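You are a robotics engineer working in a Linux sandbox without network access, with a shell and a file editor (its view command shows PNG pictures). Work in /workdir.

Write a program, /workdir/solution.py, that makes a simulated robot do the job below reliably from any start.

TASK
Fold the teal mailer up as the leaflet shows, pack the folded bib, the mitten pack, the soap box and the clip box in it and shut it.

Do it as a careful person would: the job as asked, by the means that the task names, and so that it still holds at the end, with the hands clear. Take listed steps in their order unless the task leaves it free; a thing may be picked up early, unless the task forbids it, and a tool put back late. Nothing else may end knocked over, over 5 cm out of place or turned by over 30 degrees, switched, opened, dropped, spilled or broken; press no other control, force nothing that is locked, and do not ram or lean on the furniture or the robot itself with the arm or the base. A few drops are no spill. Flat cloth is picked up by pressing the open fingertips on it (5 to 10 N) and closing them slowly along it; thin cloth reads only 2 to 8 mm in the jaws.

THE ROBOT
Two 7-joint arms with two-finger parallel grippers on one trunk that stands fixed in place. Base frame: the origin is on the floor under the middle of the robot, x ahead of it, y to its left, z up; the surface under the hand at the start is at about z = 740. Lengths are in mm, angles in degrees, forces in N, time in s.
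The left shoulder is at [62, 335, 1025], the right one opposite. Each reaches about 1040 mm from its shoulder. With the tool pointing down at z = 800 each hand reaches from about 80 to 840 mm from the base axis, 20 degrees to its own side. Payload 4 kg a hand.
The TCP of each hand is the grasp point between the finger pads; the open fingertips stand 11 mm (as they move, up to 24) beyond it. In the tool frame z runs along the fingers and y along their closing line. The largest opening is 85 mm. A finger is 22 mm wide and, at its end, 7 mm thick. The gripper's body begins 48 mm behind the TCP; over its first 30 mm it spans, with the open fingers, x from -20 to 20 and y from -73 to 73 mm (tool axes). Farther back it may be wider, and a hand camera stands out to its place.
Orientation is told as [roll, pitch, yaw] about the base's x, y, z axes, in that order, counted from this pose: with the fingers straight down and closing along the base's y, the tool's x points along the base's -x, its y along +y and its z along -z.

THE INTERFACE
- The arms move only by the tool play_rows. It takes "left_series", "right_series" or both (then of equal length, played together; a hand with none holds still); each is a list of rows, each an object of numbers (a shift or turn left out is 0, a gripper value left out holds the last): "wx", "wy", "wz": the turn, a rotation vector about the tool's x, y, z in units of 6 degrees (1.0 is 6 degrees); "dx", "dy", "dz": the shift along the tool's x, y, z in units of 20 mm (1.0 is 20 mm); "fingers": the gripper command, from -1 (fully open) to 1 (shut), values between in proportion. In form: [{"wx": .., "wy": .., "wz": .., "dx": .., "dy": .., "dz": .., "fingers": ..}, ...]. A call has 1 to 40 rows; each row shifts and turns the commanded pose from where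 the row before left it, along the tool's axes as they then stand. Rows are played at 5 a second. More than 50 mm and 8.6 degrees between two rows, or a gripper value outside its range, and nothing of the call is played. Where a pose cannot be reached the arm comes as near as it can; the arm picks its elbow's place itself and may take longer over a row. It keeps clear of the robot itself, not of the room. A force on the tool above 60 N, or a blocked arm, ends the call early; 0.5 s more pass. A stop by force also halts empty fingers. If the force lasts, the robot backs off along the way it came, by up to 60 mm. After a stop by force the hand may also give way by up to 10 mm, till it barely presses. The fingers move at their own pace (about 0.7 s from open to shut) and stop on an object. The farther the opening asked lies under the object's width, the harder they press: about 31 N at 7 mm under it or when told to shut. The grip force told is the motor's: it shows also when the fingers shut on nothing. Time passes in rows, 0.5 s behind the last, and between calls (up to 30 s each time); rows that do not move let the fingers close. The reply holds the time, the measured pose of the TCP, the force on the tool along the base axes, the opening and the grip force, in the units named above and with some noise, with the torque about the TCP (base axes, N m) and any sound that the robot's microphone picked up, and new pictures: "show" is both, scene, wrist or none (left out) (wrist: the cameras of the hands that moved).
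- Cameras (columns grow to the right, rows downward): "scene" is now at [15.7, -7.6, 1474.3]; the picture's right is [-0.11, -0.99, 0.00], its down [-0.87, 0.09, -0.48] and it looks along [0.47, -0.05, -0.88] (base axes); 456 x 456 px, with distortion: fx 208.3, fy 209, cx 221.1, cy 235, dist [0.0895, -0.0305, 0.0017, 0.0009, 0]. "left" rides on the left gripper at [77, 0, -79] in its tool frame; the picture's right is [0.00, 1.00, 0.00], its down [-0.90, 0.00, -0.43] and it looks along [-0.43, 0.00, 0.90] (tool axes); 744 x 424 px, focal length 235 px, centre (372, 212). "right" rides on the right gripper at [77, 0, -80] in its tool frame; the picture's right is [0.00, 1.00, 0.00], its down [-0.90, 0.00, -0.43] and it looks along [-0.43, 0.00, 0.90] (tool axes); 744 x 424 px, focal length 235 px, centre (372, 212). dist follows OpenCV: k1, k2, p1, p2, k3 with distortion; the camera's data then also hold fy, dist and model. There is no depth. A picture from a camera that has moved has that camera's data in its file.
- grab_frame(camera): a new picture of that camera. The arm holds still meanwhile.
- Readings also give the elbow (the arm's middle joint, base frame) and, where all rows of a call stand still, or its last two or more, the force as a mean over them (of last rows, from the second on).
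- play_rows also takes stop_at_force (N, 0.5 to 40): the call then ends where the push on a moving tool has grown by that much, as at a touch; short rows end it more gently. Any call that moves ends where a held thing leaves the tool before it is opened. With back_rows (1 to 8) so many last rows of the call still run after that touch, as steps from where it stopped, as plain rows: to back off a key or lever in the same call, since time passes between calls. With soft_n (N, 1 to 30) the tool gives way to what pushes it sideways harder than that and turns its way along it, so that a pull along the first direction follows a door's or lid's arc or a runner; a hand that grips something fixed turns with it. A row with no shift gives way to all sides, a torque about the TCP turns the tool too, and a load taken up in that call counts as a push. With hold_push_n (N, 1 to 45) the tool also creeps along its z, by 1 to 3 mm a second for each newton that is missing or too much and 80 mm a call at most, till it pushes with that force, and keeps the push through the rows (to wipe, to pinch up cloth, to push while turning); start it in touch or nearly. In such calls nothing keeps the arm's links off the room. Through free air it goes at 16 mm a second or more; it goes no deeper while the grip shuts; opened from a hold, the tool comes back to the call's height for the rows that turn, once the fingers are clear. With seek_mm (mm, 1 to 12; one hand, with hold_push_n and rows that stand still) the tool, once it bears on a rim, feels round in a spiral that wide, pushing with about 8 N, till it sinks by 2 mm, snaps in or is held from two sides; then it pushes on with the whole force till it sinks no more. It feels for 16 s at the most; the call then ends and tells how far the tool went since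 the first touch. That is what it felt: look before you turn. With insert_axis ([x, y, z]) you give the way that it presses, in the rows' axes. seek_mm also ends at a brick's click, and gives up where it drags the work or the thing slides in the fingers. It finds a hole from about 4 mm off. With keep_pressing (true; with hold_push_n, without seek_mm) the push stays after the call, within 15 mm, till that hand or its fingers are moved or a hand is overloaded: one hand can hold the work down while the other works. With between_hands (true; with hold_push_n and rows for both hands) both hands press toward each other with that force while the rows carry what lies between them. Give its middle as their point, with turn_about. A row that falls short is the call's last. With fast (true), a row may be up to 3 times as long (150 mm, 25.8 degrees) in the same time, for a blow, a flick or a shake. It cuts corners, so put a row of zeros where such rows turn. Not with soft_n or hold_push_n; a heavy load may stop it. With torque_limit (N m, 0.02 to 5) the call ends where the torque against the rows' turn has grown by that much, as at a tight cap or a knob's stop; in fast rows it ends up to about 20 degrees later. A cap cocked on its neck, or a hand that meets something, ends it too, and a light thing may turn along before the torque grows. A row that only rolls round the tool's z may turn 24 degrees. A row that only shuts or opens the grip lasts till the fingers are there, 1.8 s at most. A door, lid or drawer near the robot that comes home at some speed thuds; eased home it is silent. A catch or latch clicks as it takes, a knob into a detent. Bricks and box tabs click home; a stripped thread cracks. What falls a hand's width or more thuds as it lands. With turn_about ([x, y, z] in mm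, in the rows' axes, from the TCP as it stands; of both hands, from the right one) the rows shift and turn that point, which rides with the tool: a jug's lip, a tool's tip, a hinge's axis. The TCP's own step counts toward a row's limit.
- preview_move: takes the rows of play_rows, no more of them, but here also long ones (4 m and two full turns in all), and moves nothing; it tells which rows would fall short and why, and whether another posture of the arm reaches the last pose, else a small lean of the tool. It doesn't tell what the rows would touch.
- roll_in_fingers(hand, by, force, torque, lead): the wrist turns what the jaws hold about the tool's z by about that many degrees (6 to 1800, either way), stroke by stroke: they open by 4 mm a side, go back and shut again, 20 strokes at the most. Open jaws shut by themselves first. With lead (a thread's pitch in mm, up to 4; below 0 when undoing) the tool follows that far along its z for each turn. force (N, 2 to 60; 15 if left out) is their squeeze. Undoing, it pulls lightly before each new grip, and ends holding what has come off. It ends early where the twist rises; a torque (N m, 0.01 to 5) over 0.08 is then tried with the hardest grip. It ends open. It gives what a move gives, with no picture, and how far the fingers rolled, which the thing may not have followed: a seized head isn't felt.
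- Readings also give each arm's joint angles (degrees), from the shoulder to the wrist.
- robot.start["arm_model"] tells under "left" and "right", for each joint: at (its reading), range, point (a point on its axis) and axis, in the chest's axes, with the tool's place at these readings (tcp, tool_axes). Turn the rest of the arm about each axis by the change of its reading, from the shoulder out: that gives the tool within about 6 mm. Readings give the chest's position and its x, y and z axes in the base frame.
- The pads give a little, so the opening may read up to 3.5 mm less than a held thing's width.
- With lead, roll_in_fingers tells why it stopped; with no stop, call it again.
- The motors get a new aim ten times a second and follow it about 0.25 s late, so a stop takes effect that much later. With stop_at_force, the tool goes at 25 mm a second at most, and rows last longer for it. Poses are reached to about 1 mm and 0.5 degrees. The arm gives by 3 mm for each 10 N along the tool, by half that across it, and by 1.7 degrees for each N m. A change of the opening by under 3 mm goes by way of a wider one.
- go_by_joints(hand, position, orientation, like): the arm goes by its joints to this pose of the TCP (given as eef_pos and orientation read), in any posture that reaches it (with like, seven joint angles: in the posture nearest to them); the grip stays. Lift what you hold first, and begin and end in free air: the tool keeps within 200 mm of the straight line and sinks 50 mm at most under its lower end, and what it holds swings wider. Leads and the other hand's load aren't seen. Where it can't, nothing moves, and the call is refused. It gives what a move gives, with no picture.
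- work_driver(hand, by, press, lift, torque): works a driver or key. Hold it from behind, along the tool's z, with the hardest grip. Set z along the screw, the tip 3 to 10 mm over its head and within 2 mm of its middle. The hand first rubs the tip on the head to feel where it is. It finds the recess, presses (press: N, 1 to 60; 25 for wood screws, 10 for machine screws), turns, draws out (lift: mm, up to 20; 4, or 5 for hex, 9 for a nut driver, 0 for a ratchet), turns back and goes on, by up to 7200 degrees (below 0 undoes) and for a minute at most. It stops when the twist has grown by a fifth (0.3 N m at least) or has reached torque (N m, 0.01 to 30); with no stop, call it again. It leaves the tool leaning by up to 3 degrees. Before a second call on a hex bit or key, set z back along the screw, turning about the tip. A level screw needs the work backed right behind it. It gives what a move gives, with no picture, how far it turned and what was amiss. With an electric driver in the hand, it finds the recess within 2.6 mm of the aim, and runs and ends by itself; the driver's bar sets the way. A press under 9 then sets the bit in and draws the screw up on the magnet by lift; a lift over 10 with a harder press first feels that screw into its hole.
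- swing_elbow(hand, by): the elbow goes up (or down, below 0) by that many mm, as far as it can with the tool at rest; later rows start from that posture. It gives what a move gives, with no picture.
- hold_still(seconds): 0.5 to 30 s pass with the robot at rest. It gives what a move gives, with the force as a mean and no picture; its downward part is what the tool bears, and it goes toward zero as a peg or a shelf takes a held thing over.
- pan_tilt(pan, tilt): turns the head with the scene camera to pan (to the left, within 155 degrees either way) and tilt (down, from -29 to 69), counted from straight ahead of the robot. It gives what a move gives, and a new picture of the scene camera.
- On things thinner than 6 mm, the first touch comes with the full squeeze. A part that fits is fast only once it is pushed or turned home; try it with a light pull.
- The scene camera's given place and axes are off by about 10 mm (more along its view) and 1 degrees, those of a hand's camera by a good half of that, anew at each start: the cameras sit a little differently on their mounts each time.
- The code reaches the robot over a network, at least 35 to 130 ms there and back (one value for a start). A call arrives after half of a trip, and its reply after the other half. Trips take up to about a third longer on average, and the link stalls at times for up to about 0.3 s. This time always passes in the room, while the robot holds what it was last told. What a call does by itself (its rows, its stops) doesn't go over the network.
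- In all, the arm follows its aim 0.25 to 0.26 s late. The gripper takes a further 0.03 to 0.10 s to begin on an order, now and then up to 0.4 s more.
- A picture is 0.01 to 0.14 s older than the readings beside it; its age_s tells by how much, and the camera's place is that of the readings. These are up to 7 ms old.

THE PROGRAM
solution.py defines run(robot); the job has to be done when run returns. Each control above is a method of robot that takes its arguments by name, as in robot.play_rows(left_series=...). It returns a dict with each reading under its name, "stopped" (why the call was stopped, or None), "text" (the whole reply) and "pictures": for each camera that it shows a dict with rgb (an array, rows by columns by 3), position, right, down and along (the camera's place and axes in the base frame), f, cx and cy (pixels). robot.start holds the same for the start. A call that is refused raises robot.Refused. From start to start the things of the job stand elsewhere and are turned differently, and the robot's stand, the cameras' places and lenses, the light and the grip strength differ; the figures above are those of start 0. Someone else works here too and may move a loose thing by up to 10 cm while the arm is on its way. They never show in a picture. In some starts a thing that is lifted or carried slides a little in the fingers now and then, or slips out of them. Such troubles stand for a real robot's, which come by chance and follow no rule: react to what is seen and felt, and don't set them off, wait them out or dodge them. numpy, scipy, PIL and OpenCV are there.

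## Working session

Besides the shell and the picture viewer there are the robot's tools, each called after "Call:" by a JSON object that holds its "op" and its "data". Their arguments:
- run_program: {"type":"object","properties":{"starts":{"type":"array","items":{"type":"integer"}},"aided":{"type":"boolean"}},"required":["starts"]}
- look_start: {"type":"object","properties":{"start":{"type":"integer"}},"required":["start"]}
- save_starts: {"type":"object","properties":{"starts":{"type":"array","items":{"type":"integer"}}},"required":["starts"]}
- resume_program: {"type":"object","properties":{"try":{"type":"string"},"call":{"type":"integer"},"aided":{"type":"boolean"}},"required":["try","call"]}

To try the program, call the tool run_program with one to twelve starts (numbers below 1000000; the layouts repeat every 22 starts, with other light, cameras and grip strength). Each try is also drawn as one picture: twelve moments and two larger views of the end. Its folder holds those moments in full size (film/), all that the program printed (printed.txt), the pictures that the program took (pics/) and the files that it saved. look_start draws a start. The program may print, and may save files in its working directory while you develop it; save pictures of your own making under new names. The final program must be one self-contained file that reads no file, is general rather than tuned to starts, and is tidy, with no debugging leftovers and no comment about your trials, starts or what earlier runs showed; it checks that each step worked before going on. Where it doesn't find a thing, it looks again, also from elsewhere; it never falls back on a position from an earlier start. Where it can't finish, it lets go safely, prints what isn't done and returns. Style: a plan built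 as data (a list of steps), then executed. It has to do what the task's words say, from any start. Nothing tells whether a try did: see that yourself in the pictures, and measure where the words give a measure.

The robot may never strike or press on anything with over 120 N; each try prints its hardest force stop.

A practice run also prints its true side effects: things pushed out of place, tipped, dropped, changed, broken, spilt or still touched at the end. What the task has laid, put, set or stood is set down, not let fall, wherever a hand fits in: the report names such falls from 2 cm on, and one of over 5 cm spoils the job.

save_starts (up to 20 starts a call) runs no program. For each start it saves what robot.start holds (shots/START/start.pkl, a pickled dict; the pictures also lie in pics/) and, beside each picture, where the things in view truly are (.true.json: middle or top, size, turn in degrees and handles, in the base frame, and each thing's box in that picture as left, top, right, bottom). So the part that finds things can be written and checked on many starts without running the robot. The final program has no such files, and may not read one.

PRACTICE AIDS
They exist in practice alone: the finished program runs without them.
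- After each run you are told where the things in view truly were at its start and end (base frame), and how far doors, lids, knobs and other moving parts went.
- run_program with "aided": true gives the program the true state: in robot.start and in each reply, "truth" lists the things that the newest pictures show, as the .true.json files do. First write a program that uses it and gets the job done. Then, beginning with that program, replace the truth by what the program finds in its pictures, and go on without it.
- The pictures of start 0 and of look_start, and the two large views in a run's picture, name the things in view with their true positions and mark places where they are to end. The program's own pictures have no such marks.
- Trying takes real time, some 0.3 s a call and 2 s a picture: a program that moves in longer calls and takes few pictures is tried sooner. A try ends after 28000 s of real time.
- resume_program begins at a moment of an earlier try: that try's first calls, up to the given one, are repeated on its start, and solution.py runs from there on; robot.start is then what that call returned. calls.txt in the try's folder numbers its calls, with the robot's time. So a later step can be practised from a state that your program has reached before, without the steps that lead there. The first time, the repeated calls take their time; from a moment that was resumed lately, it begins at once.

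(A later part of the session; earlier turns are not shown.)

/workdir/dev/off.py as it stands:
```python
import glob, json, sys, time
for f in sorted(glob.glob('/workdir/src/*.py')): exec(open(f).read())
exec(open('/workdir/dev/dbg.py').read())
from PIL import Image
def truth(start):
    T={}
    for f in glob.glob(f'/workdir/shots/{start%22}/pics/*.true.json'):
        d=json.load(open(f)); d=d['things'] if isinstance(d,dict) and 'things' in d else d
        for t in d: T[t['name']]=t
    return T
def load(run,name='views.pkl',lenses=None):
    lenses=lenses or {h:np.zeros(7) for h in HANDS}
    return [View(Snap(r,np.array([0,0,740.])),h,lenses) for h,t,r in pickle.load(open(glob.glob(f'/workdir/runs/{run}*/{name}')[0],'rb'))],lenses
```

```bash
cd /workdir; cat src/d_paths.py; sed -n 1,330p src/e_steps.py
```

```text
# ---------------------------------------------------------------- hand paths on the mailer

BACK_CREASE = np.array([0, 60.5, CARD / 2])
ON_SIDE_WALL = To(np.array([107, -12, 64.6]), lean(0, 30, 0), 40)


def moved(to, *shift):
    return to._replace(tip=np.add(to.tip, shift))


def camera_at(u, v, z, bearing, tilt=0):
    """The open hand with its camera at this point."""
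    turn = upright(bearing) @ rotation((0, 1, 0), tilt)
    return To(np.array([u, v, z]) - turn @ [77, 0, -90], turn, 85)


def pitched(to, angle):
    """A waypoint carried along as the mailer's front is raised about the back crease."""
    turn = rotation((-1, 0, 0), angle)
    return To(BACK_CREASE + turn @ (to.tip - BACK_CREASE), turn @ to.turn, pace=8)


def behind(name, angles, spot, turn):
    """The shut fingertips bearing on the outer face of a panel, at a spot of the flat blank."""
    normal = folded(angles)[name][0][:, 2]
    corner = 11 * abs(turn[:, 0] @ normal) + 7 * abs(turn[:, 1] @ normal)
    return To(on_card(name, angles, [*spot, 0]) - normal * corner, turn, 0)


def under_front_edge(angle, depth=16, width=50):
    """Open jaws whose lower finger is a ramp under the front edge, raised about the back crease."""
    turn = lean(-90, 30, 180)
    edge = BACK_CREASE + rotation((-1, 0, 0), angle) @ [80, -183.5, 0]
    return To(edge + turn[:, 2] * depth + np.array([0, cos(30), sin(30)]) * (width / 2 - 1), turn, width, 12)


def on_front_wall(base, wall):
    """Jaws on the front wall, with base and wall at these angles from the table."""
    crease = BACK_CREASE + rotation((-1, 0, 0), base) @ [80, -121, 0]
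    return To(crease + rotation((-1, 0, 0), wall) @ [0, -40, 0], lean(-90, 90 - wall, 180))


def astride_front_wall(angle, u, width):
    """Upright jaws astride the front wall, the outer pad bearing on its edge."""
    edge = on_card('front', {'front': angle}, [u, -123, 0])
    return To(edge + [0, width / 2, -26], upright(0), width, 8)


def push_back_wall(angle, angles):
    """The finger takes the lid by its far edge and slides down toward the wall; past 143 it only presses down."""
    turn = lean(ramp(angle, [40, 70], [-8, 0]), ramp(angle, [110, 135], [45, 30]), 90)
    if angle < 90:
        edge = on_card('tuck', {'back': angle}, [45, 298, 0])
        return To(edge + [-14, ramp(angle - angles['back'], [0, 8], [32, 14]), -24], turn, 0)
    to = behind('tuck', {'back': min(angle, 143)}, (35, ramp(angle, [105, 135], [272, 110])), turn)
    return to if angle <= 143 else moved(to, 0, (143 - angle) / 6, 143 - angle)._replace(pace=3)


def push_back_ear(angle, angles):
    stages = [-15, 40, 80, 120, 150]
    turn = lean(ramp(angle, stages, [12, -10, -35, -60, -75]), ramp(angle, stages, [52, 52, 44, 33, 31]),
                ramp(angle, stages, [195, 205, 215, 225, 230]))
    return behind('right back ear', {'back': angles['back'], 'right back ear': angle},
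                  (143, ramp(angle, [50, 120], [82.5, 98.5])), turn)


def push_front_ear(angle, angles):
    return behind('right front ear', {'front': angles['front'], 'right front ear': angle}, (143, -98.5),
                  upright(ramp(angle, [60, 160], [200, 250])))


def push_side(angle, angles=None):
    spot = (ramp(angle, [8, 30], [224, 213.5]), ramp(angle, [22, 45], [-40, -28]))
    return behind('right outer', {'right outer': angle}, spot, lean(0, ramp(angle, [20, 80], [50, 25]), 180))


def astride_side(inner, outer, z, pace=6, tilt=0):
    """Open jaws astride the side wall, with the faces of their pads at these u; then leant out about the outer tip."""
    width = outer - inner
    return To(np.array([outer - width / 2 * cos(tilt), 0, z + width / 2 * sin(tilt)]), lean(0, tilt, 270), width, pace)


def roll_down(angle):
    """The inner finger keeps on the inner wall as that swings down from level."""
    return astride_side(96.5 - 52 * cos(angle) - CARD / 2 * sin(angle), 106,
                        64 - 52 * sin(angle) + CARD / 2 * cos(angle))


# The way in to a side wall that is still straight, and to one that has been rolled but has sprung open.
TO_STRAIGHT_SIDE = [astride_side(*stop) for stop in (
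    (230, 280, 75, 30), (170, 220, 75, 30), (130, 180, 100, 30), (90, 140, 105), (65, 115, 90), (58, 108, 70))]
TO_SPRUNG_SIDE = [astride_side(*stop, tilt=25) for stop in (
    (90, 175, 110, 30), (90, 175, 35, 12), (50, 135, 40), (23, 108, 50), (58, 108, 50))]


def push_wing(angle, angles):
    """The lid gives way a little, first forward and then backward, as the wing is pushed round."""
    stages = [-15, 60, 110, 160]
    turn = lean(ramp(angle, stages, [25, 10, -35, -75]), ramp(angle, stages, [35, 35, 32, 30]),
                ramp(angle, stages, [200, 205, 205, 215]))
    giving = {'back': ramp(angle, [-10, 10, 90, 130], [90, 92, 92, 88]), 'right wing': angle,
              'lid': ramp(angle, [-10, 15, 60, 90, 150], [0, 9, 8, 3, -7])}
    return behind('right wing', giving, (ramp(angle, [60, 120], [136.4, 132.4]), 182), turn)


def press_tuck(angle):
    """The fingertips press on the tuck flap's edge, and on its face once it hangs down."""
    giving = {'back': ramp(angle, [90, 140], [89, 86]), 'lid': ramp(angle, [40, 90, 150], [3, 0, -4]), 'tuck': angle}
    if angle <= 90:
        tip = on_card('tuck', giving, [38, 298, CARD / 2]) + [0, 0, CARD / 2 * sin(angle)]
    else:
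        tip = on_card('tuck', giving, [38, ramp(angle, [90, 120], [278, 284]), 0]) + [0, -20, 0]
    return To(tip, upright(292), 40, 5)


def on_lid(angle, width, tilt):
    """Jaws astride the tuck crease, leant toward the front, with the rear fingertip on the lid."""
    rear = on_card('lid', {'back': 90, 'lid': angle}, [35, ramp(angle, [25, 50], [222, 206.3]), CARD / 2])
    return To(rear - np.array([0, cos(tilt), sin(tilt)]) * width / 2, lean(270, tilt, 180), width, 5)


def leading_lid(angle):
    return on_lid(angle, 85, ramp(angle, [0, 30], [0, -20]))


def pinching_lid(angle, tuck):
    """The fingertips keep their spots on the lid and on the tuck flap, equally far from the crease."""
    return on_lid(angle, 70 * cos(tuck / 2) + CARD * sin(tuck / 2), angle + tuck / 2 - 90)


# How a crease is bent past its mark, so that it springs back to it. The hand comes in by the `entry` offsets, follows
# the path from `first` to `over` degrees, stays some seconds, goes back to `leave` and off by `exit`.
Bend = namedtuple('Bend', 'path first entry over seconds leave exit rest least')
BENDS = {
    'back': Bend(push_back_wall, 90, [(170, -70, 90), (120, 0, 20)], 160, 60, 80, (170, -10, 30), 91, 84),
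    'back ear': Bend(push_back_ear, -40, [(70, 18, 90), (40, 18, 5), (0, 18, 0)], 163, 15, 85, (20, -20, 90), 95, 82),
    'front ear': Bend(push_front_ear, -24, [(0, 0, 90)], 152, 15, 75, (10, 0, 90), 89, 82),
    'wing': Bend(push_wing, -25, [(70, 12, 80), (40, 12, 5), (0, 12, 0)], 160, 15, 75, (50, -10, 60), 95, 86),
}


# ---------------------------------------------------------------- the steps

WORK_V = 510
SURVEY = [(230, 400, 400, 270), (230, 600, 380, 270)]
SURVEY_AGAIN = [(420, 450, 380, 240), (130, 640, 330, 200)]
LOOKOUTS = [(170, -40, 380, 270), (190, -90, 350, 215, 10)]
CALIBRATION = [(30, 40, 250, 180, 20), (130, 190, 300, 90, 10), (120, -60, 230, 270)]
OVERHEAD = (0, -70, 300, 270)
FROM_BEHIND = [(130, 170, 270, 90, 10), (170, 130, 260, 120)]
PARKED = To(np.array([310, 0, 290]), upright(180))
FINGER_ROOM = [np.array([(-u, near), (u, near), (u, far), (-u, far)])
               for u, near, far in ((275, -70, 10), (205, 0, 140))]
SIDE_PANELS = ('outer', 'top', 'inner', 'front ear', 'back ear')
LANE = 270
CELL = 4.0
TABLE_GRID = grid(np.arange(-760, 760, CELL), np.arange(150, 1000, CELL), 0)
SEEN = 0.21

# How a good goes in: the jaws close across it (0) or along it (90), with the hand at one of some leans and the
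# fingertips so high on it. It is set down at a spot, so far over the floor as the fingers need to clear the goods
# beside it, and pushed on to its place, where the gripper would not fit.
Slot = namedtuple('Slot', 'jaws leans grip_z spot gap place')
SLOTS = {
    'folded bib': Slot(0, (10, 20), 6.5, (-26, 3), 0, (-59, 3)),
    'mitten pack': Slot(0, (10, 20), 6.5, (26, 3), 0, (60, 3)),
    'soap box': Slot(90, (18,), 8, (1, 27), 13.5, (1, 27)),
    'clip box': Slot(90, (0, 10), 8, (1, -20), 12, (1, -20)),
}
Grasp = namedtuple('Grasp', 'hand jaws lean span to')


def outline_of(name):
    return np.array([(-1, -1), (1, -1), (1, 1), (-1, 1)]) * GOODS[name][:2] / 2


def corners(name, place):
    return laid(place, np.c_[outline_of(name), np.zeros(4)])


def agree(place, known):
    return np.hypot(*(place - known)[:2]) < 14 and abs(wrap(place[2] - known[2], 180)) < 10


def covered(shapes):
    """The cells of the table under some convex outlines, each at its place."""
    cells = np.zeros(TABLE_GRID.shape[:2], np.uint8)
    for place, outline in shapes:
        points = laid(place, np.c_[outline, np.zeros(len(outline))]) - TABLE_GRID[0, 0]
        cv2.fillConvexPoly(cells, np.round(points[:, :2] / CELL).astype(np.int32), 1)
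    return cells > 0


def distance_to(cells):
    return cv2.distanceTransform((~cells).astype(np.uint8), cv2.DIST_L2, 5) * CELL


def hand_cloud(width):
    shares = np.linspace(0, 1, 9)[:, None, None, None]
    return np.concatenate([(part[:, None] * shares + part * (1 - shares)).reshape(-1, 3)
                           for part in gripper_parts(width)])


class Job:
    """What is known of the scene, and the steps that work on it."""

    def __init__(self, robot):
        self.body, self.card = Body(robot), Card()
        self.lenses = {hand: np.zeros(7) for hand in HANDS}
        self.place, self.angles, self.locked = np.zeros(3), {}, set()
        self.edge, self.station, self.bare, self.room = None, None, None, None
        self.goods, self.grips, self.carrier = {}, {}, None

    # ------------------------------------------------------------ looking

    def tool(self, hand, place=None):
        return Tool(self.body, hand, self.place if place is None else place, mirrored=hand == 'left')

    @property
    def headroom(self):
        return max(150, on_card('tuck', {'back': self.angles.get('back', 0)}, [0, 298, 0])[2] + 50)

    @property
    def bench(self):
        """The frame that the hands keep their ways in: the mailer's, or the station's while the blank lies flat."""
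        return self.place if self.angles else self.station

    def view(self, hand, spot=None):
        if spot:
            self.tool(hand, (*self.place[:2], self.bench[2])).fly(camera_at(*spot), self.headroom)
        return View(self.body, hand, self.lenses)

    def park(self, hand):
        tool = self.tool(hand, self.bench)
        if np.linalg.norm(tool.tip - PARKED.tip) > 80:
            tool.fly(PARKED, self.headroom)

    def survey_views(self, spots):
        for spot in spots:
            for hand in HANDS:
                self.tool(hand, (0, 0, 0)).fly(camera_at(*spot), max(230, self.headroom))
            yield from (self.view(hand) for hand in HANDS)

    def fitted(self, views, place, expected):
        """Takes over the mailer's place and angles from the views, if they bear them out."""
        angles = {**self.angles, **expected}
        free = [name for name in PANELS if name in angles and name not in self.locked]
        for name in free:
            if name in expected:
                low = min(self.angles.get(name, 0), angles[name] - 20) - 10
                angles[name] = self.card.scan(views, place, angles, name, low, angles[name] + 30)
            elif name in ('back', 'lid'):
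                angles[name] = self.card.scan(views, place, angles, name, angles[name] - 20, angles[name] + 20)
        place, angles = self.card.fit(views, place, angles, free)
        support = self.card.support(views, place, angles)
        if len(support) < 60 or support.mean() < 0.6:
            return False
        self.place, self.angles = place, angles
        return True

    def inspect(self, hand, expected=None, spots=LOOKOUTS):
        """Looks at the mailer for its place and angles; `expected` has guesses for creases that were just bent."""
        views, expected = [], expected or {}
        for spot in spots:
            views.append(self.view(hand, spot))
            if self.fitted(views, self.place, expected):
                return
            guess = self.card.search(views, self.place, {**self.angles, **expected}, 112, 32)
            if self.fitted(views, guess, expected):
                return
        raise Trouble('the mailer is not to be made out')

    def find_blank(self, views):
        middle = teal_middle(views)
        if middle is None:
            return False
        guesses = [self.card.search(views, np.r_[laid((*middle[:2], angle), [0, -70, 0])[:2], angle], {}, 32, 16)
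                   for angle in range(0, 360, 30)]
        place = max(guesses, key=lambda guess: self.card.support(views, guess, {}).mean())
        self.place, _ = self.card.fit(views, place, {}, lenses=self.lenses, reaches=(8, 4, 2))
        self.edge = table_edge(views, self.place)
        return self.edge is not None and self.card.support(views, self.place, {}).mean() > 0.75

    def find_goods(self, views, names):
        """Notes where these goods lie; tells whether all were found."""
        found = {name: find_good(views, name, (self.place[0], 600), np.array([520, 340])) for name in names}
        self.goods.update({name: place for name, (place, score) in found.items() if score > SEEN})
        return all(score > SEEN for _, score in found.values())

    def survey(self):
        views = []
        for spots in (SURVEY, SURVEY_AGAIN):
            views += self.survey_views(spots)
            if self.find_blank(views) and self.find_goods(views, GOODS):
                self.bare = self.table_top(views)
                return
        raise Trouble('the mailer, the table edge or one of the goods is not to be found')

    def table_top(self, views):
        """The cells of the mailer's table that hold nothing but the mailer and the goods."""
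        ours = covered([(self.place, panel.outline) for panel in PANELS.values()]
                       + [(place, outline_of(name)) for name, place in self.goods.items()])
        top = bare_table(views, TABLE_GRID) | (distance_to(ours) < 24)
        top &= seen_from(self.edge, TABLE_GRID)[..., 1] > 0
        labels = cv2.connectedComponents(cv2.medianBlur(top.astype(np.uint8), 3), connectivity=4)[1]
        return labels == np.median(labels[ours & top])

    def calibrate(self):
        """Finds the hand cameras' errors from views of the flat blank from all sides."""
        self.inspect('right')
        views = []
        for hand in HANDS:
            self.park(other(hand))
            views += [self.view(hand, spot) for spot in LOOKOUTS[:1] + CALIBRATION]
        self.park('right')
        self.place, _ = self.card.fit(views, self.place, {}, lenses=self.lenses, reaches=(6, 3, 2, 1.5))
        if self.card.support(views, self.place, {}).mean() < 0.8:
            raise Trouble('the views of the blank do not agree')

    # ------------------------------------------------------------ bringing the blank to the table edge

    def by_edge(self, u, depth):
        """The place at this u that lies square to the table's edge and so far in from it."""
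        along = (u - laid(self.edge, [0, depth, 0])[0]) / cos(self.edge[2])
        return np.r_[laid(self.edge, [along, depth, 0])[:2], self.edge[2]]

    def work_place(self, station):
        return self.by_edge(station[0], max(60, 83 + WORK_V - station[1]))

    def room_left(self, station):
        """For each cell of the table, how far it is from all that the blank and the fingers will sweep."""
        swing = wrap(self.place[2] - station[2])
        stops = [station + [*(self.place - station)[:2], swing], station + [0, 0, swing], station,
                 self.work_place(station)]
        return distance_to(covered([(place, panel.outline) for first, last in zip(stops, stops[1:])
                                    for place in np.linspace(first, last, 16) for panel in PANELS.values()]
                                   + [(stops[-1], outline) for outline in FINGER_ROOM]))

    def in_the_way(self, room):
        return [name for name, place in self.goods.items() if (room[covered([(place, outline_of(name))])] < 10).any()]

    def clear_way(self):
        """Picks the station at the table's edge, and sets goods aside that the work there would touch."""
        stations = [self.by_edge(u, 83) for u in (0, -20, 20, -40, 40)]
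        self.station = min(stations, key=lambda station: len(self.in_the_way(self.room_left(station))))
        self.room = self.room_left(self.station)
        for _ in range(8):
            names = self.in_the_way(self.room)
            if not names:
                return
            self.set_aside(names[0])
        raise Trouble('goods are still in the way')

    def slide_blank(self):
        """Shifts and turns the blank, stroke by stroke, till its front wall overhangs the table's edge."""
        for _ in range(26):
            swing, shift = wrap(self.station[2] - self.place[2]), (self.station - self.place)[:2]
            off = abs(seen_from(self.station, [*self.place[:2], 0])[:2]) / [12, 5]
            if off.max() > (1 if abs(swing) < 3 else 4):
                self.stroke(0, np.r_[shift * min(1, 140 / np.linalg.norm(shift)), 0])
            elif abs(swing) >= 3:
                self.stroke(-132 * np.sign(swing), np.r_[0, 0, swing / np.ceil(abs(swing) / 24)])
            else:
                return
        raise Trouble('the blank does not come to the table edge')

    def stroke(self, u, change):
        """Drags the blank under the open fingertips, set down at this u. They slip, so they go farther than it."""
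        first, last = (laid(place, [u, 0, CARD]) for place in (self.place, self.place + change))
        hand = HANDS[int(first[0] + last[0] > 0)]
        bearing = 270 + self.station[2]
        if u:
            easy = 165 if hand == 'right' else 15
            bearing = easy + wrap(self.place[2] + change[2] / 2 - easy, 180)
        slip = (last - first) * (0.19 + 1.5 / np.linalg.norm(last - first))
        start = To(first - slip, upright(bearing - 0.75 * change[2]), 85)
        self.park(other(hand))
        tool = Tool(self.body, hand)
        tool.fly(start, self.headroom)
        self.body.origin[2] += (self.bear_on(tool, start, 10) - CARD) / 2
        tool.press(10, To([*(last + slip)[:2], tool.tip[2]], upright(bearing + 0.75 * change[2]), pace=6), WAIT, WAIT)
        tool.rise(230)
        self.place = self.place + change
        self.inspect(hand, spots=[None, *LOOKOUTS])

    @staticmethod
    def bear_on(tool, spot, force, keep=False):
        """Comes down on a spot and presses there. Gives the height of the touch."""
        tool.go(moved(spot, 0, 0, 14))
        if not tool.touch(moved(spot, 0, 0, -10).tip, 6):
            raise Trouble('the fingertips met nothing')
        height = tool.tip[2]
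        tool.press(force, keep=keep)
        return height

    def pin(self, hand, spot, force):
        tool = self.tool(hand)
        tool.fly(moved(spot, 60, 0, 0), self.headroom)
        tool.go(moved(spot, 0, 0, 50))
        self.bear_on(tool, spot, force, keep=True)

    def unpin(self, hand):
        tool = self.tool(hand)
        tool.go(To(tool.tip + [0, 0, 15], pace=5), To(tool.tip + [60, 0, 90]))

    # ------------------------------------------------------------ folding

    def crease_walls(self):
        """With the back wall pinned, tips the base up by the front wall; lays it down again with that wall upright."""
        left, right = self.tool('left'), self.seize_front_edge()
        right.go(*(on_front_wall(angle, angle) for angle in sweep(60, 100, 6)))
        right.go(*(on_front_wall(angle, max(angle, 90)) for angle in sweep(100, 46, 6)))
        self.unpin('left')
        left.go(To([300, 60, 200]))
        right.go(*(on_front_wall(angle, 90) for angle in sweep(46, 6, 6)))
        self.place = self.work_place(self.station)
        right = self.tool('right')
        right.go(on_front_wall(6, 90)._replace(pace=8), on_front_wall(0, 90)._replace(pace=6),
                 *(on_front_wall(0, angle) for angle in [*sweep(90, 115, 6), *sweep(115, 62, 6)]))
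        self.pin('left', To([203, 0, CARD], upright(0), 85), 22)
        right.go(To(width=40), WAIT, WAIT, To(on_front_wall(0, 62).tip + np.array([0, -cos(62), sin(62)]) * 70))
        self.inspect('right', {'back': 36, 'front': 57})
        if self.angles['back'] < 24 or self.angles['front'] < 42:
            raise Trouble('the front and back walls have not taken their creases')

    def seize_front_edge(self):
        for _ in range(3):
            self.slide_blank()
            pinned = self.place
            self.pin('left', To([92, 98, CARD], lean(90, 15, 90), 85), 18)
            self.inspect('right')
            right = self.tool('right')
            if np.hypot(*(self.place - pinned)[:2]) < 6:
                start = under_front_edge(0)
                right.fly(moved(start, 0, -15, 60), self.headroom)
                right.go(moved(start, 0, -15, 60)._replace(pace=30), moved(start, 0, -8, 0),
                         *map(under_front_edge, sweep(0, 58, 4)), under_front_edge(59, 22, 25),
                         on_front_wall(60, 60)._replace(width=4))
                if 2 < right.grip() < 6:
                    return right
                right.go(To(width=50), WAIT, moved(under_front_edge(58), 0, -60, 40))
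            self.unpin('left')
            self.inspect('right', {'back': 0})
        raise Trouble('the front wall is not to be seized')

    def bend(self, hand, crease):
        name, bend = crease if crease in PANELS else f'{hand} {crease}', BENDS[crease]
        for extra in (0, 4, 8):
            tool, angles = self.tool(hand), self.angles
            first, over = min(angles.get(name, 0), bend.first), bend.over + extra
            entry = [moved(bend.path(first, angles), *offset) for offset in bend.entry]
            tool.fly(entry[0], self.headroom)
            tool.go(*entry, *(bend.path(angle, angles) for angle in sweep(first, over, 5)))
            self.body.dwell(bend.seconds * (1 + extra / 4))
            tool.go(*(bend.path(angle, angles)._replace(pace=30) for angle in sweep(over, bend.leave, 6)),
                    moved(bend.path(bend.leave, angles), *bend.exit))
            self.inspect(hand, {name: bend.rest})
            if self.angles[name] >= bend.least:
                return
        raise Trouble(f'the {name} crease springs back')

    def stand_walls(self):
        """Stands the back wall up, and leaves the right hand holding the front wall."""
        self.bend('right', 'back')
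        self.angles.update({'left back ear': -22, 'right back ear': -22})
        self.hold_front('right', 75)
        self.unpin('left')

    def hold_front(self, hand, u):
        """Grips the front wall and holds it upright."""
        for _ in range(3):
```

```bash
cd /workdir; sed -n 331,700p src/e_steps.py; cat src/f_plan.py
```

```text
            tool, angle = self.tool(hand), min(self.angles['front'], 90)
            width = ramp(angle, [45, 85], [62, 34])
            start = moved(astride_front_wall(angle, u, width), 0, -15, 0)._replace(pace=20)
            tool.fly(start, self.headroom)
            tool.go(moved(start, 0, 0, 50)._replace(pace=30), start)
            if angle < 85:
                tool.go(*(astride_front_wall(step, u, 40) for step in sweep(angle, 90, 7)),
                        astride_front_wall(90, u, 20), WAIT)
            held = astride_front_wall(90, u, CARD)
            tool.go(held)
            if 1.5 < tool.grip() < 5:
                home = self.work_place(self.station)
                if self.locked and not self.grips and (abs(self.place - home) > [40, 20, 8]).any():
                    self.place = home
                    self.tool(hand).go(held._replace(width=None))
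                self.grips[hand], self.angles['front'] = self.tool(hand).put(held), 90
                return
            tool.go(To(width=36), WAIT, WAIT)
            self.inspect(hand, {'front': angle})
        raise Trouble('the front wall is not to be gripped')

    def let_go(self, hand):
        tool = self.tool(hand)
        tool.go(To(width=36), WAIT, WAIT)
        del self.grips[hand]
        tool.rise(130)
        self.inspect(hand)

    def hand_over(self, hand):
        self.hold_front(hand, 75)
        self.let_go(other(hand))

    def raise_side(self, hand):
        """The holding hand tips the mailer up so that a finger gets under the side flap, which it pushes upright."""
        name, holder = f'{hand} outer', Tool(self.body, other(hand), self.place)
        held = self.grips[other(hand)]
        held = To(seen_from(self.place, held.tip), holder.axes.T @ held.turn)
        for extra in (0, 8, 16):
            tool, start = self.tool(hand), push_side(6)
            tool.fly(moved(start, 40, 0, 90), self.headroom)
            holder.go(*(pitched(held, angle) for angle in sweep(0, 25, 5)))
            tool.go(moved(start, 40, 0, 90), moved(start, 25, 0, 0)._replace(pace=20), start._replace(pace=10),
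                    *map(push_side, sweep(6, 25, 5)))
            holder.go(*(pitched(held, angle) for angle in sweep(25, 0, 5)))
            tool.go(*map(push_side, [*sweep(25, 102 + extra, 5), *sweep(102 + extra, 45, 7)]),
                    moved(push_side(45), 40, 0, 10), moved(push_side(45), 60, 0, 80))
            self.inspect(hand, {name: 44})
            if self.angles[name] > 32:
                return
        raise Trouble(f'the {hand} side wall does not come up')

    def true_back_wall(self, hand):
        """Nudges the lid from behind till the back wall stands nearly square; past square it would bar the roll."""
        turn = lean(0, 20, 180)
        for angle in (91, 94, 98, 103):
            if self.angles['back'] >= 86:
                return
            tool = self.tool(hand)
            start = moved(behind('tuck', self.angles, (70, 272), turn), 0, 35, 0)
            end = behind('tuck', {'back': angle}, (70, 276), turn)
            tool.fly(moved(start, 130, 0, 20), self.headroom)
            tool.go(moved(start, 130, 0, 20), start, end._replace(pace=8), moved(end, 0, 50, 0),
                    moved(end, 160, 50, 20))
            self.inspect(hand, {'back': 88})
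        if self.angles['back'] < 84:
            raise Trouble('the back wall does not stay square')

    def roll_side(self, hand):
        """Rolls the side wall in over the ears and locks it."""
        self.true_back_wall(hand)
        names = [f'{hand} {name}' for name in SIDE_PANELS]
        square = dict.fromkeys(['front', 'back', *names], 89.7)
        for entry in (TO_STRAIGHT_SIDE, TO_SPRUNG_SIDE, TO_SPRUNG_SIDE):
            tool = self.tool(hand)
            tool.fly(entry[0], self.headroom)
            tool.go(*entry, astride_side(58, 108, 50), *map(roll_down, (40, 50, 60, 70)), WAIT, WAIT)
            seated = self.seat_tabs(tool)
            views = [self.view(hand, LOOKOUTS[0])]
            place, angles = self.card.fit(views, self.place, {**self.angles, **square, 'lid': 0}, ['lid'])
            if seated and self.card.support(views, place, angles, names[:3]).mean() > 0.65:
                self.place, self.angles = place, angles
                self.locked.update(square)
                return
        raise Trouble(f'the {hand} side wall does not lock')

    @staticmethod
    def seat_tabs(tool):
        """Squeezes a rolled wall, draws its tabs down into their slots and presses on its top. Tells if it sank."""
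        for lift in (14, 17, 20):
            tool.go(astride_side(79, 107, 9, 3), WAIT, WAIT, WAIT, astride_side(83, 106, 10, 3), WAIT,
                    astride_side(95, 105, lift, 3), WAIT, WAIT)
            if 7.5 < tool.grip() < 12:
                tool.go(To([100, 0, lift - 9], pace=2), WAIT, WAIT, To([100, 0, lift - 3], pace=3))
                break
            tool.go(To(width=28), WAIT, WAIT)
        tool.go(To(width=30), WAIT, WAIT, To([100, 0, 85]), To(width=0), WAIT, WAIT)
        for force in (25, 32, 40):
            tool.go(To([100, 0, 74]))
            seated = tool.touch([100, 0, 50], force) and abs(tool.tip[2] - 65.5) < 2
            if seated:
                break
        tool.rise(130)
        return seated

    # ------------------------------------------------------------ the goods

    def blocked(self, to, name):
        """Whether a hand at this waypoint would touch another good or the mailer."""
        blocks = [(place, GOODS[good].length / 2, GOODS[good].width / 2, GOODS[good].height)
                  for good, place in self.goods.items() if good != name]
        if self.locked:
            blocks += [(self.place, 110, 66, 66), ((*laid(self.place, [0, 60, 0])[:2], self.place[2]), 150, 18, 240)]
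        cloud = to.tip + hand_cloud(to.width) @ to.turn.T
        return any((abs(seen_from(place, cloud)) < np.add(sizes, 3)).all(1).any() for place, *sizes in blocks)

    def grasp_at(self, name, hand, jaws, tilt, bearing):
        good, place = GOODS[name], self.goods[name]
        bearing = place[2] + jaws + 180 * round((bearing - place[2] - jaws) / 180)
        span, height = good.length if jaws else good.width, max(SLOTS[name].grip_z, 3.5 + 11 * abs(sin(tilt)))
        return Grasp(hand, jaws, tilt, span,
                     To(np.r_[place[:2], height], lean(bearing, tilt, bearing), min(85, span + 18)))

    def grasp(self, name, all_jaws, leans):
        """The first of these grasps that is free and in easy reach, or None."""
        hand = HANDS[int(seen_from(self.bench, [*self.goods[name][:2], 0])[0] > 0)]
        easy = 150 if hand == 'right' else 30
        for tilt, jaws, bearing in product(leans, all_jaws, (easy, easy + 180)):
            grasp = self.grasp_at(name, hand, jaws, tilt, bearing)
            tip, turn, width, _ = grasp.to
            if not self.blocked(grasp.to, name) and self.body.reaches(
                    hand, [*self.lane_to(hand, tip - 80 * turn[:, 2]), tip], turn, width):
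                return grasp
        return None

    def lane_to(self, hand, point):
        """A way to a point from beside the mailer, round its lid."""
        side, (u, v, z) = 1 if hand == 'right' else -1, seen_from(self.bench, point)
        return list(laid(self.bench, [(side * LANE, -30, z), (side * max(LANE, side * u), v, z), (u, v, z)]))

    def look_for(self, name):
        """Finds a good again that is not where it was."""
        for hand in HANDS:
            self.retire(hand)
        views = []
        for spots in (SURVEY, SURVEY_AGAIN):
            views += self.survey_views(spots)
            if self.find_goods(views, [name]):
                return
        raise Trouble(f'the {name} is not to be found')

    def retire(self, hand):
        """Brings a hand back beside the mailer, if it is out behind it."""
        tool = Tool(self.body, hand)
        if self.tool(hand, self.bench).tip[1] > 40:
            tool.go(*map(To, self.lane_to(hand, [*tool.tip[:2], max(tool.tip[2], 80)])[::-1]))

    def holds(self, grasp):
        return abs(self.body.width(grasp.hand) - grasp.span) < 6

    def pick(self, name, all_jaws, leans):
        """Lifts a good and brings it beside the mailer. Gives the grasp, or None if no such grasp is to be had."""
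        slack = 0
        for _ in range(8):
            grasp = self.grasp(name, all_jaws, leans)
            if grasp is None:
                return None
            self.park(other(grasp.hand))
            self.retire(grasp.hand)
            tool, (tip, turn, _, _) = Tool(self.body, grasp.hand), grasp.to
            lane = self.lane_to(grasp.hand, tip - 80 * turn[:, 2])
            tool.fly(To(lane[0], turn, 85), 150 if abs(self.tool(grasp.hand).tip[0]) > 200 else self.headroom)
            tool.go(*map(To, lane))
            known = self.goods[name]
            place, score = find_good([self.view(grasp.hand)], name, known, np.array([125, 125]))
            there = score > SEEN / 2 and agree(place, known)
            if not there and score < SEEN:
                self.look_for(name)
                continue
            self.goods[name] = place
            if not there:
                continue
            grasp = self.grasp_at(name, *grasp[:3], np.degrees(np.arctan2(turn[1, 0], turn[0, 0])))
            tool.go(moved(grasp.to, *-30 * turn[:, 2])._replace(width=min(85, grasp.to.width + slack)))
            if tool.go(To(grasp.to.tip, pace=5), stop_at_force=6):
                slack += 8
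            else:
                tool.grip(grasp.span)
            self.carrier = grasp.hand
            tool.go(To(tool.tip - 45 * turn[:, 2], pace=10))
            if self.holds(grasp):
                tool.go(*(To(point, pace=20) for point in self.lane_to(grasp.hand, tool.tip)[1::-1]))
            if self.holds(grasp):
                return grasp
            self.carrier = None
        raise Trouble(f'the {name} is not to be picked up')

    def set_down(self, tool, tip):
        tool.go(To(tip, pace=5), WAIT, stop_at_force=4)
        tool.go(To(width=min(85, tool.width + 9)), WAIT, WAIT, WAIT, To(tool.tip + [0, 0, 25], pace=8))
        self.carrier = None

    def free_spot(self, hand, name):
        side = 1 if hand == 'right' else -1
        free = np.minimum(self.room, distance_to(~self.bare))
        for good, place in self.goods.items():
            if good != name:
                free = np.minimum(free, np.linalg.norm(TABLE_GRID[..., :2] - place[:2], axis=-1) - 55)
        away = np.linalg.norm(TABLE_GRID - laid(self.station, [side * 340, 90, 0]), axis=-1)
        best = np.unravel_index(np.argmax(np.where(away < 200, np.minimum(free, 62) - 0.04 * away, -99)), free.shape)
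        if free[best] < 40:
            raise Trouble(f'there is no room to set the {name} aside')
        return TABLE_GRID[best]

    def set_aside(self, name):
        """Puts a good down at a free spot, turned so that it is easy to pack from there."""
        grasp = self.pick(name, (0, 90), (0, 12, -12, 24, -24))
        if grasp is None:
            raise Trouble(f'the {name} is out of reach')
        tool, spot = Tool(self.body, grasp.hand), self.free_spot(grasp.hand, name)
        bearing = 90 if grasp.jaws != SLOTS[name].jaws else 180 * (grasp.hand == 'right')
        tool.go(*self.body.glide(grasp.hand, spot + [0, 0, 50], lean(bearing, grasp.lean, bearing)))
        if self.holds(grasp):
            self.set_down(tool, spot + [0, 0, grasp.to.tip[2]])
            self.goods[name] = np.r_[spot[:2], bearing - grasp.jaws]
        else:
            self.carrier = None
            self.look_for(name)

    def in_mailer(self, hand, name):
        """Looks into the mailer for a good; gives its place in the mailer's frame, or None."""
        view = self.view(hand, OVERHEAD)
        self.fitted([view], self.place, {})
        place, score = find_good([view], name, self.place, np.array([95, 60]), CARD)
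        if score < SEEN:
            return None
        self.goods[name] = place
        return np.r_[seen_from(self.place, [*place[:2], 0])[:2], place[2] - self.place[2]]

    def pack(self, name):
        slot = SLOTS[name]
        for _ in range(5):
            grasp = self.pick(name, [slot.jaws], slot.leans)
            if grasp is None:
                self.set_aside(name)
                continue
            hand, tool = grasp.hand, Tool(self.body, grasp.hand)
            beside = Tool(self.body, hand, self.place).put(To([*seen_from(self.place, tool.tip)[:2], 100],
                                                              lean(270, grasp.lean, 270)))
            tool.go(*self.body.glide(hand, beside.tip, beside.turn))
            if self.holds(grasp):
                self.inspect(hand, spots=[None])
                tool = Tool(self.body, hand, self.place)
                tool.go(To([slot.spot[0], min(slot.spot[1], 0), 90], lean(270, grasp.lean, 270), pace=35),
                        To([*slot.spot, 84]), WAIT, To([*slot.spot, 52], pace=16))
            if self.holds(grasp):
                self.set_down(tool, [*slot.spot, CARD + grasp.to.tip[2] + slot.gap])
                tool.go(To([slot.spot[0], -10, 110]))
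            self.carrier = None
            place = self.in_mailer(hand, name)
            if place is not None:
                break
            self.look_for(name)
        else:
            raise Trouble(f'the {name} does not get into the mailer')
        if slot.spot != slot.place:
            place = self.push_out(name, place)
        if place is None or (abs(corners(name, place)[:, :2] - [0, 4]) > [91, 56]).any():
            raise Trouble(f'the {name} does not lie right in the mailer')
        for hand in HANDS:
            self.park(hand)

    def push_out(self, name, place):
        """Pushes a good out to its side of the mailer, which the other hand holds down. Gives its new place."""
        goal = SLOTS[name].place[0]
        side, hand = np.sign(goal), HANDS[goal > 0]
        self.park(hand)
        self.pin(other(hand), ON_SIDE_WALL, 10)
        for _ in range(3):
            tool, v = Tool(self.body, hand, self.place), np.clip(place[1], -20, 12)
            start = To([side * (min(side * corners(name, place)[:, 0]) - 17), v, CARD + 6], lean(270, 10, 270), 0, 5)
            end = start._replace(tip=[goal - side * (GOODS[name].width / 2 + 11), v, CARD + 6])
            tool.fly(moved(start, 0, -30, 0), self.headroom)
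            tool.go(moved(start, 0, 0, 70)._replace(pace=30))
            if not tool.go(start, stop_at_force=5):
                tool.go(end, WAIT, WAIT, moved(end, -6 * side, 0, 0))
            tool.go(To([tool.tip[0], -10, 110]))
            place = self.in_mailer(hand, name)
            if place is None or (goal - place[0]) * side < 2.5:
                break
        self.unpin(other(hand))
        return place

    # ------------------------------------------------------------ shutting

    def bend_tuck(self):
        """Tips the tuck flap over by its edge. It is bent no further than it needs, as its spring holds the lid."""
        for _ in range(3):
            tool = self.tool('right')
            edge = To(on_card('tuck', self.angles, [38, 298, CARD / 2]), upright(292), 40)
            tool.fly(moved(edge, 60, -20, 50), self.headroom)
            tool.go(moved(edge, 0, 0, 12))
            if tool.touch(moved(edge, 0, 0, -10).tip, 5):
                edge = To(tool.tip, pace=4)
                tool.press(9, WAIT, WAIT, moved(edge, 0, -26, 0))
                tool.go(moved(edge, 0, -30, -16)._replace(pace=3), WAIT, WAIT, *map(press_tuck, sweep(45, 122, 6)),
                        *(press_tuck(angle)._replace(pace=30) for angle in sweep(122, 50, 6)))
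            self.inspect('right', {'tuck': 59})
            if self.angles['tuck'] > 40:
                return
        raise Trouble('the tuck flap does not bend')

    def shut_lid(self):
        """Leads the lid down with the tuck flap held in, presses it home, and presses the front wall against it."""
        for _ in range(3):
            self.pin('left', ON_SIDE_WALL._replace(tip=ON_SIDE_WALL.tip * [1, 0, 1], width=85), 20)
            self.inspect('right', {'tuck': 62})
            tool, first = self.tool('right'), min(self.angles['lid'], 58)
            start, halfway = moved(leading_lid(first), 0, 5, 5), max(first, 50)
            tool.fly(start._replace(turn=upright(180)), self.headroom)
            tool.go(moved(start, 0, 0, 50)._replace(pace=30))
            jammed = tool.go(start, *map(leading_lid, sweep(first, halfway, 5)),
                             *(pinching_lid(halfway, tuck) for tuck in sweep(40, 118, 10)),
                             *(pinching_lid(angle, 118) for angle in sweep(halfway, 72, 4)), on_lid(72, 48, 15),
                             *(on_lid(angle, 85, 15) for angle in sweep(72, 86, 4)), stop_at_force=15)
            if not jammed and tool.touch(moved(on_lid(90, 85, 15), 0, 0, -20).tip, 10):
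                tool.go(on_lid(91, 85, 15), on_lid(91, 39, 15), WAIT, WAIT, WAIT, on_lid(91, 85, 15))
            tool.go(To(tool.tip + [0, 0, 12], width=85, pace=2), To(tool.tip + [0, 0, 30], pace=6))
            tool.rise(200)
            self.unpin('left')
            self.inspect('right', {'lid': 90}, FROM_BEHIND)
            if self.angles['lid'] > 86:
                return
        raise Trouble('the lid stands ajar')

    # ------------------------------------------------------------ ending

    def clear_hands(self):
        """Sets down what is carried, lets go of the mailer and takes both hands up and away."""
        if self.carrier:
            tool = Tool(self.body, self.carrier)
            self.set_down(tool, [*tool.tip[:2], 6])
        for hand in HANDS:
            self.tool(hand).go(To(width=max(36, self.body.width(hand))), WAIT, WAIT)
        for hand in HANDS:
            self.tool(hand).rise(200)
            self.park(hand)


# ---------------------------------------------------------------- the plan

PLAN = [
    ('find the mailer and the goods', Job.survey),
    ('set aside goods that lie in the way', Job.clear_way),
    ('slide the blank to the table edge', Job.slide_blank),
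    ('calibrate the hand cameras', Job.calibrate),
    ('crease the front and back walls', Job.crease_walls),
    ('stand the back and front walls up', Job.stand_walls),
    ('fold the left back ear in', Job.bend, 'left', 'back ear'),
    ('fold the left front ear in', Job.bend, 'left', 'front ear'),
    ('pass the front wall to the left hand', Job.hand_over, 'left'),
    ('fold the right back ear in', Job.bend, 'right', 'back ear'),
    ('fold the right front ear in', Job.bend, 'right', 'front ear'),
    ('raise the right side wall', Job.raise_side, 'right'),
    ('pass the front wall to the right hand', Job.hand_over, 'right'),
    ('raise the left side wall', Job.raise_side, 'left'),
    ('roll the left side wall in', Job.roll_side, 'left'),
    ('pass the front wall to the left hand', Job.hand_over, 'left'),
    ('roll the right side wall in', Job.roll_side, 'right'),
    ('let go of the front wall', Job.let_go, 'left'),
    *((f'pack the {name}', Job.pack, name) for name in SLOTS),
    ('hold the front wall', Job.hold_front, 'right', 55),
    ('fold the left wing in', Job.bend, 'left', 'wing'),
    ('let go of the front wall', Job.let_go, 'right'),
    ('hold the front wall', Job.hold_front, 'left', 60),
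    ('fold the right wing in', Job.bend, 'right', 'wing'),
    ('bend the tuck flap', Job.bend_tuck),
    ('let go of the front wall', Job.let_go, 'left'),
    ('shut the lid', Job.shut_lid),
]


def run(robot):
    job = Job(robot)
    for index, (what, step, *arguments) in enumerate(PLAN):
        try:
            step(job, *arguments)
        except (Trouble, ValueError) as trouble:
            print(f'Could not {what}: {trouble}.')
            print('Not done:', '; '.join(entry[0] for entry in PLAN[index:]))
            break
    else:
        print('The mailer is folded, packed and shut.')
    try:
        job.clear_hands()
    except Trouble as trouble:
        print(f'Could not take the hands clear: {trouble}.')
```

```bash
cd /workdir; ls dev runs | head -150; cat dev/replay.py dev/pics.py dev/go.sh dev/sub.py; cat dev/goods_bench.py
```

```text
dev:
dbg.py
exp.sh
exp2.py
geo.py
go.sh
goods_bench.py
goods_eval.py
goods_rep.py
ikt.py
kin.py
l.sh
lib.py
mk.sh
model.py
off.py
ortho.py
paths.py
pics.py
replay.py
seq.py
sub.py
t1.py
t2.py
t3.py
vis0.py
x.npy

runs:
003_start0
004_start20
005_start20
006_start20
007_start20
008_start20
009_start20
010_start20
011_start20
012_start20
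013_start20
014_start20
015_start20
016_start20
017_start20
018_start20
019_start20
020_start20
021_start20
022_start20
023_start20
024_start20
025_start20
026_start20
027_start20
028_start20
029_start20
030_start20
031_start20
032_start20
033_start20
034_start20
035_start20
036_start20
037_start20
038_start20
039_start20
040_start20
041_start20
042_start20
043_start0
043_start1
043_start10
043_start2
043_start3
043_start4
043_start5
043_start6
043_start7
043_start8
043_start9
044_start7
045_start7
046_start7
047_start7
048_start7
049_start7
050_start7
051_start7
052_start7
053_start7
054_start7
055_start7
056_start0
056_start11
056_start12
056_start18
057_start0
057_start1
057_start10
057_start11
057_start12
057_start13
057_start2
057_start4
057_start5
057_start6
057_start8
057_start9
058_start0
058_start12
058_start13
058_start14
058_start15
058_start16
058_start17
058_start19
058_start2
058_start20
058_start8
058_start9
059_start2
060_start13
061_start2
062_start13
063_start2
064_start13
065_start2
066_start13
067_start23
067_start24
067_start26
067_start27
067_start28
067_start29
067_start32
067_start33
067_start35
067_start37
067_start40
067_start43
068_start44
068_start47
068_start48
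068_start52
068_start53
068_start56
068_start58
068_start59
068_start60
068_start61
exec(open('/workdir/dev/off.py').read())
def loadv(run, n):
    d=pickle.load(open(glob.glob(f'/workdir/runs/{run}*/v{n:03d}.pkl')[0],'rb'))
    job=Job.__new__(Job); job.card=Card(); job.place=d['place']; job.angles=d['angles']; job.locked=d['locked']; job.lenses=d['lenses']; job.goods=d['goods']
    v=View(Snap(d['reading'],d['origin']),d['hand'],d['lenses'])
    T={t['name']:t for t in d['reading'].get('truth',[])}
    true={ab(k[12:]):t['now'] for k,t in T.items() if 'now' in t}
    return job,v,T,true
def show(job,true): return ' '.join(f"{short(n)}={job.angles.get(n,0):.0f}"+(f"/{true[n]:.0f}" if n in true else '') for n in PANELS if (n in job.angles and n not in job.locked) or (n in true and abs(true[n]-job.angles.get(n,0))>4))
def overlay(job,v,name,angles=None,place=None,scale=2):
    im=np.clip(v.rgb*190,0,255).astype(np.uint8); im[v.hidden]=im[v.hidden]*0.7
    im=cv2.resize(im,None,fx=scale,fy=scale,interpolation=cv2.INTER_CUBIC)
    _,px,n=job.card.borders(v,job.place if place is None else place,angles or job.angles)
    d=job.card._drop(v,px,n,np.array([-0.7,0,0.7])).max(1)
    for p,dd in zip(px,d): cv2.circle(im,tuple(np.round((p+0.5)*scale-0.5).astype(int)),1,(255,255,0) if dd>0.04 else (255,0,0),-1)
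    Image.fromarray(im).save(name)
exec(open('/workdir/dev/replay.py').read())
class PicBody:
    origin=np.array([0,0,740.])
    def __init__(s,f):
        s.hand='left' if 'left' in f else 'right'; s.p=json.load(open(f.replace('.png','.json'))); s.p['rgb']=np.array(Image.open(f).convert('RGB'))
    def call(s,*a,**k): return {'pictures':{s.hand:s.p}}
    def width(s,h): return 85
    def pose(s,h):
        if h!=s.hand: return np.array([0,-2000,2000.]),np.eye(3)
        C=np.column_stack([s.p[k] for k in ('right','down','along')]); L=np.array([[0,1,0],[-.903,0,-.43],[-.43,0,.903]]).T
        R=TABLE_AXES.T@C@L.T
        return (np.array(s.p['position'])-s.origin)@TABLE_AXES-R@[77,0,-90],R
def picviews(run,lenses):
    fs=[f for f in sorted(glob.glob(f'/workdir/runs/{run}/pics/*.png')) if not f.split('/')[-1].startswith('000')]
    return {int(f.split('/')[-1][:3]):View(PicBody(f),'left' if 'left' in f else 'right',lenses) for f in fs}
def blankjob():
    job=Job.__new__(Job); job.card=Card(); job.angles={}; job.locked=set(); job.lenses={h:np.zeros(7) for h in HANDS}; job.goods={}; return job
#!/bin/bash
# dev/go.sh [LAST] | dev/go.sh RUN STEP [LAST]  (prints the call to resume from)
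cd /workdir
if [ $# -le 1 ]; then echo "def run(robot): dev_run(robot, ${1:-None})" | dev/mk.sh
else d=$(ls -d runs/$1* | head -1); f=$(printf "%s/s%02d.pkl" $d $2)
python - <<P | dev/mk.sh
import base64,zlib
print("def run(robot):\n    import base64,zlib\n    open('in.pkl','wb').write(zlib.decompress(base64.b64decode(%r)))\n    dev_run(robot, ${3:-None}, 'in.pkl')" % base64.b64encode(zlib.compress(open("$f",'rb').read())))
P
echo $d; grep "^STEP $2 " $d/log.txt; fi
python -c "
import runpy; runpy.run_path('solution.py')"
def sub(f,a,b,n=1):
    s=open(f).read(); assert s.count(a)>=1,(f,a); open(f,'w').write(s.replace(a,b) if n==0 else s.replace(a,b,n))
def between(f,a,b,new):
    s=open(f).read(); i=s.index(a); j=s.index(b,i+1); open(f,'w').write(s[:i]+new+s[j:])
A,B,V,D,E,F=['/workdir/src/'+n+'.py' for n in 'a_model b_hands c_vision d_paths e_steps f_plan'.split()]
exec(open('/workdir/dev/replay.py').read())
import re as _re
cases=[]
for d in sorted(glob.glob('/workdir/runs/058_*')+glob.glob('/workdir/runs/067_*'))[int(sys.argv[2])::2]:
    run=d.split('/')[-1]; lines=open(d+'/log.txt').read().split('\n')
    for i,l in enumerate(lines):
        m=_re.match(r'\s+(\d+) GOOD (\w+ \w+) ',l)
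        if not m: continue
        n,name=int(m.group(1)),m.group(2)
        import os
        if os.path.exists(f'{d}/v{n-1:03d}.pkl'):
            ns=[k for k in range(n-6,n+1) if os.path.exists(f'{d}/v{k:03d}.pkl')][-4:]; kind='survey'
        else: ns=[n]; kind='box' if f' {n} FIT' in lines[i-1] else 'pre'
        cases.append((run,ns,name,kind))
cases=[c for c in cases if len(sys.argv)<4 or eval(sys.argv[3])]; out=[]
for run,ns,name,kind in cases:
    L=[loadv(run+'/../'+run,n) if 0 else None for n in ns]
    L=[]
    for n in ns:
        d=pickle.load(open(f'/workdir/runs/{run}/v{n:03d}.pkl','rb')); L.append(d)
    d=L[-1]; lenses=d['lenses']
    views=[View(Snap(x['reading'],x['origin']),x['hand'],lenses) for x in L]
    T={t['name']:t for x in L for t in x['reading'].get('truth',[])}
    if kind=='survey': p,s=find_good(views,name,(0,600),np.array([520,340]))
    elif kind=='box': p,s=find_good(views,name,d['place'],np.array([95,60]),CARD)
    else: p,s=find_good(views,name,d['goods'][name],np.array([125,125]))
    e=np.full(3,np.nan)
    if p is not None and name in T: e=p-tplace(T[name]); e[2]=wrap(e[2],180)
    out.append((run,ns[-1],name,kind,s,e))
pickle.dump(out,open(f'/tmp/bench_{sys.argv[1]}_{sys.argv[2]}.pkl','wb'))
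```

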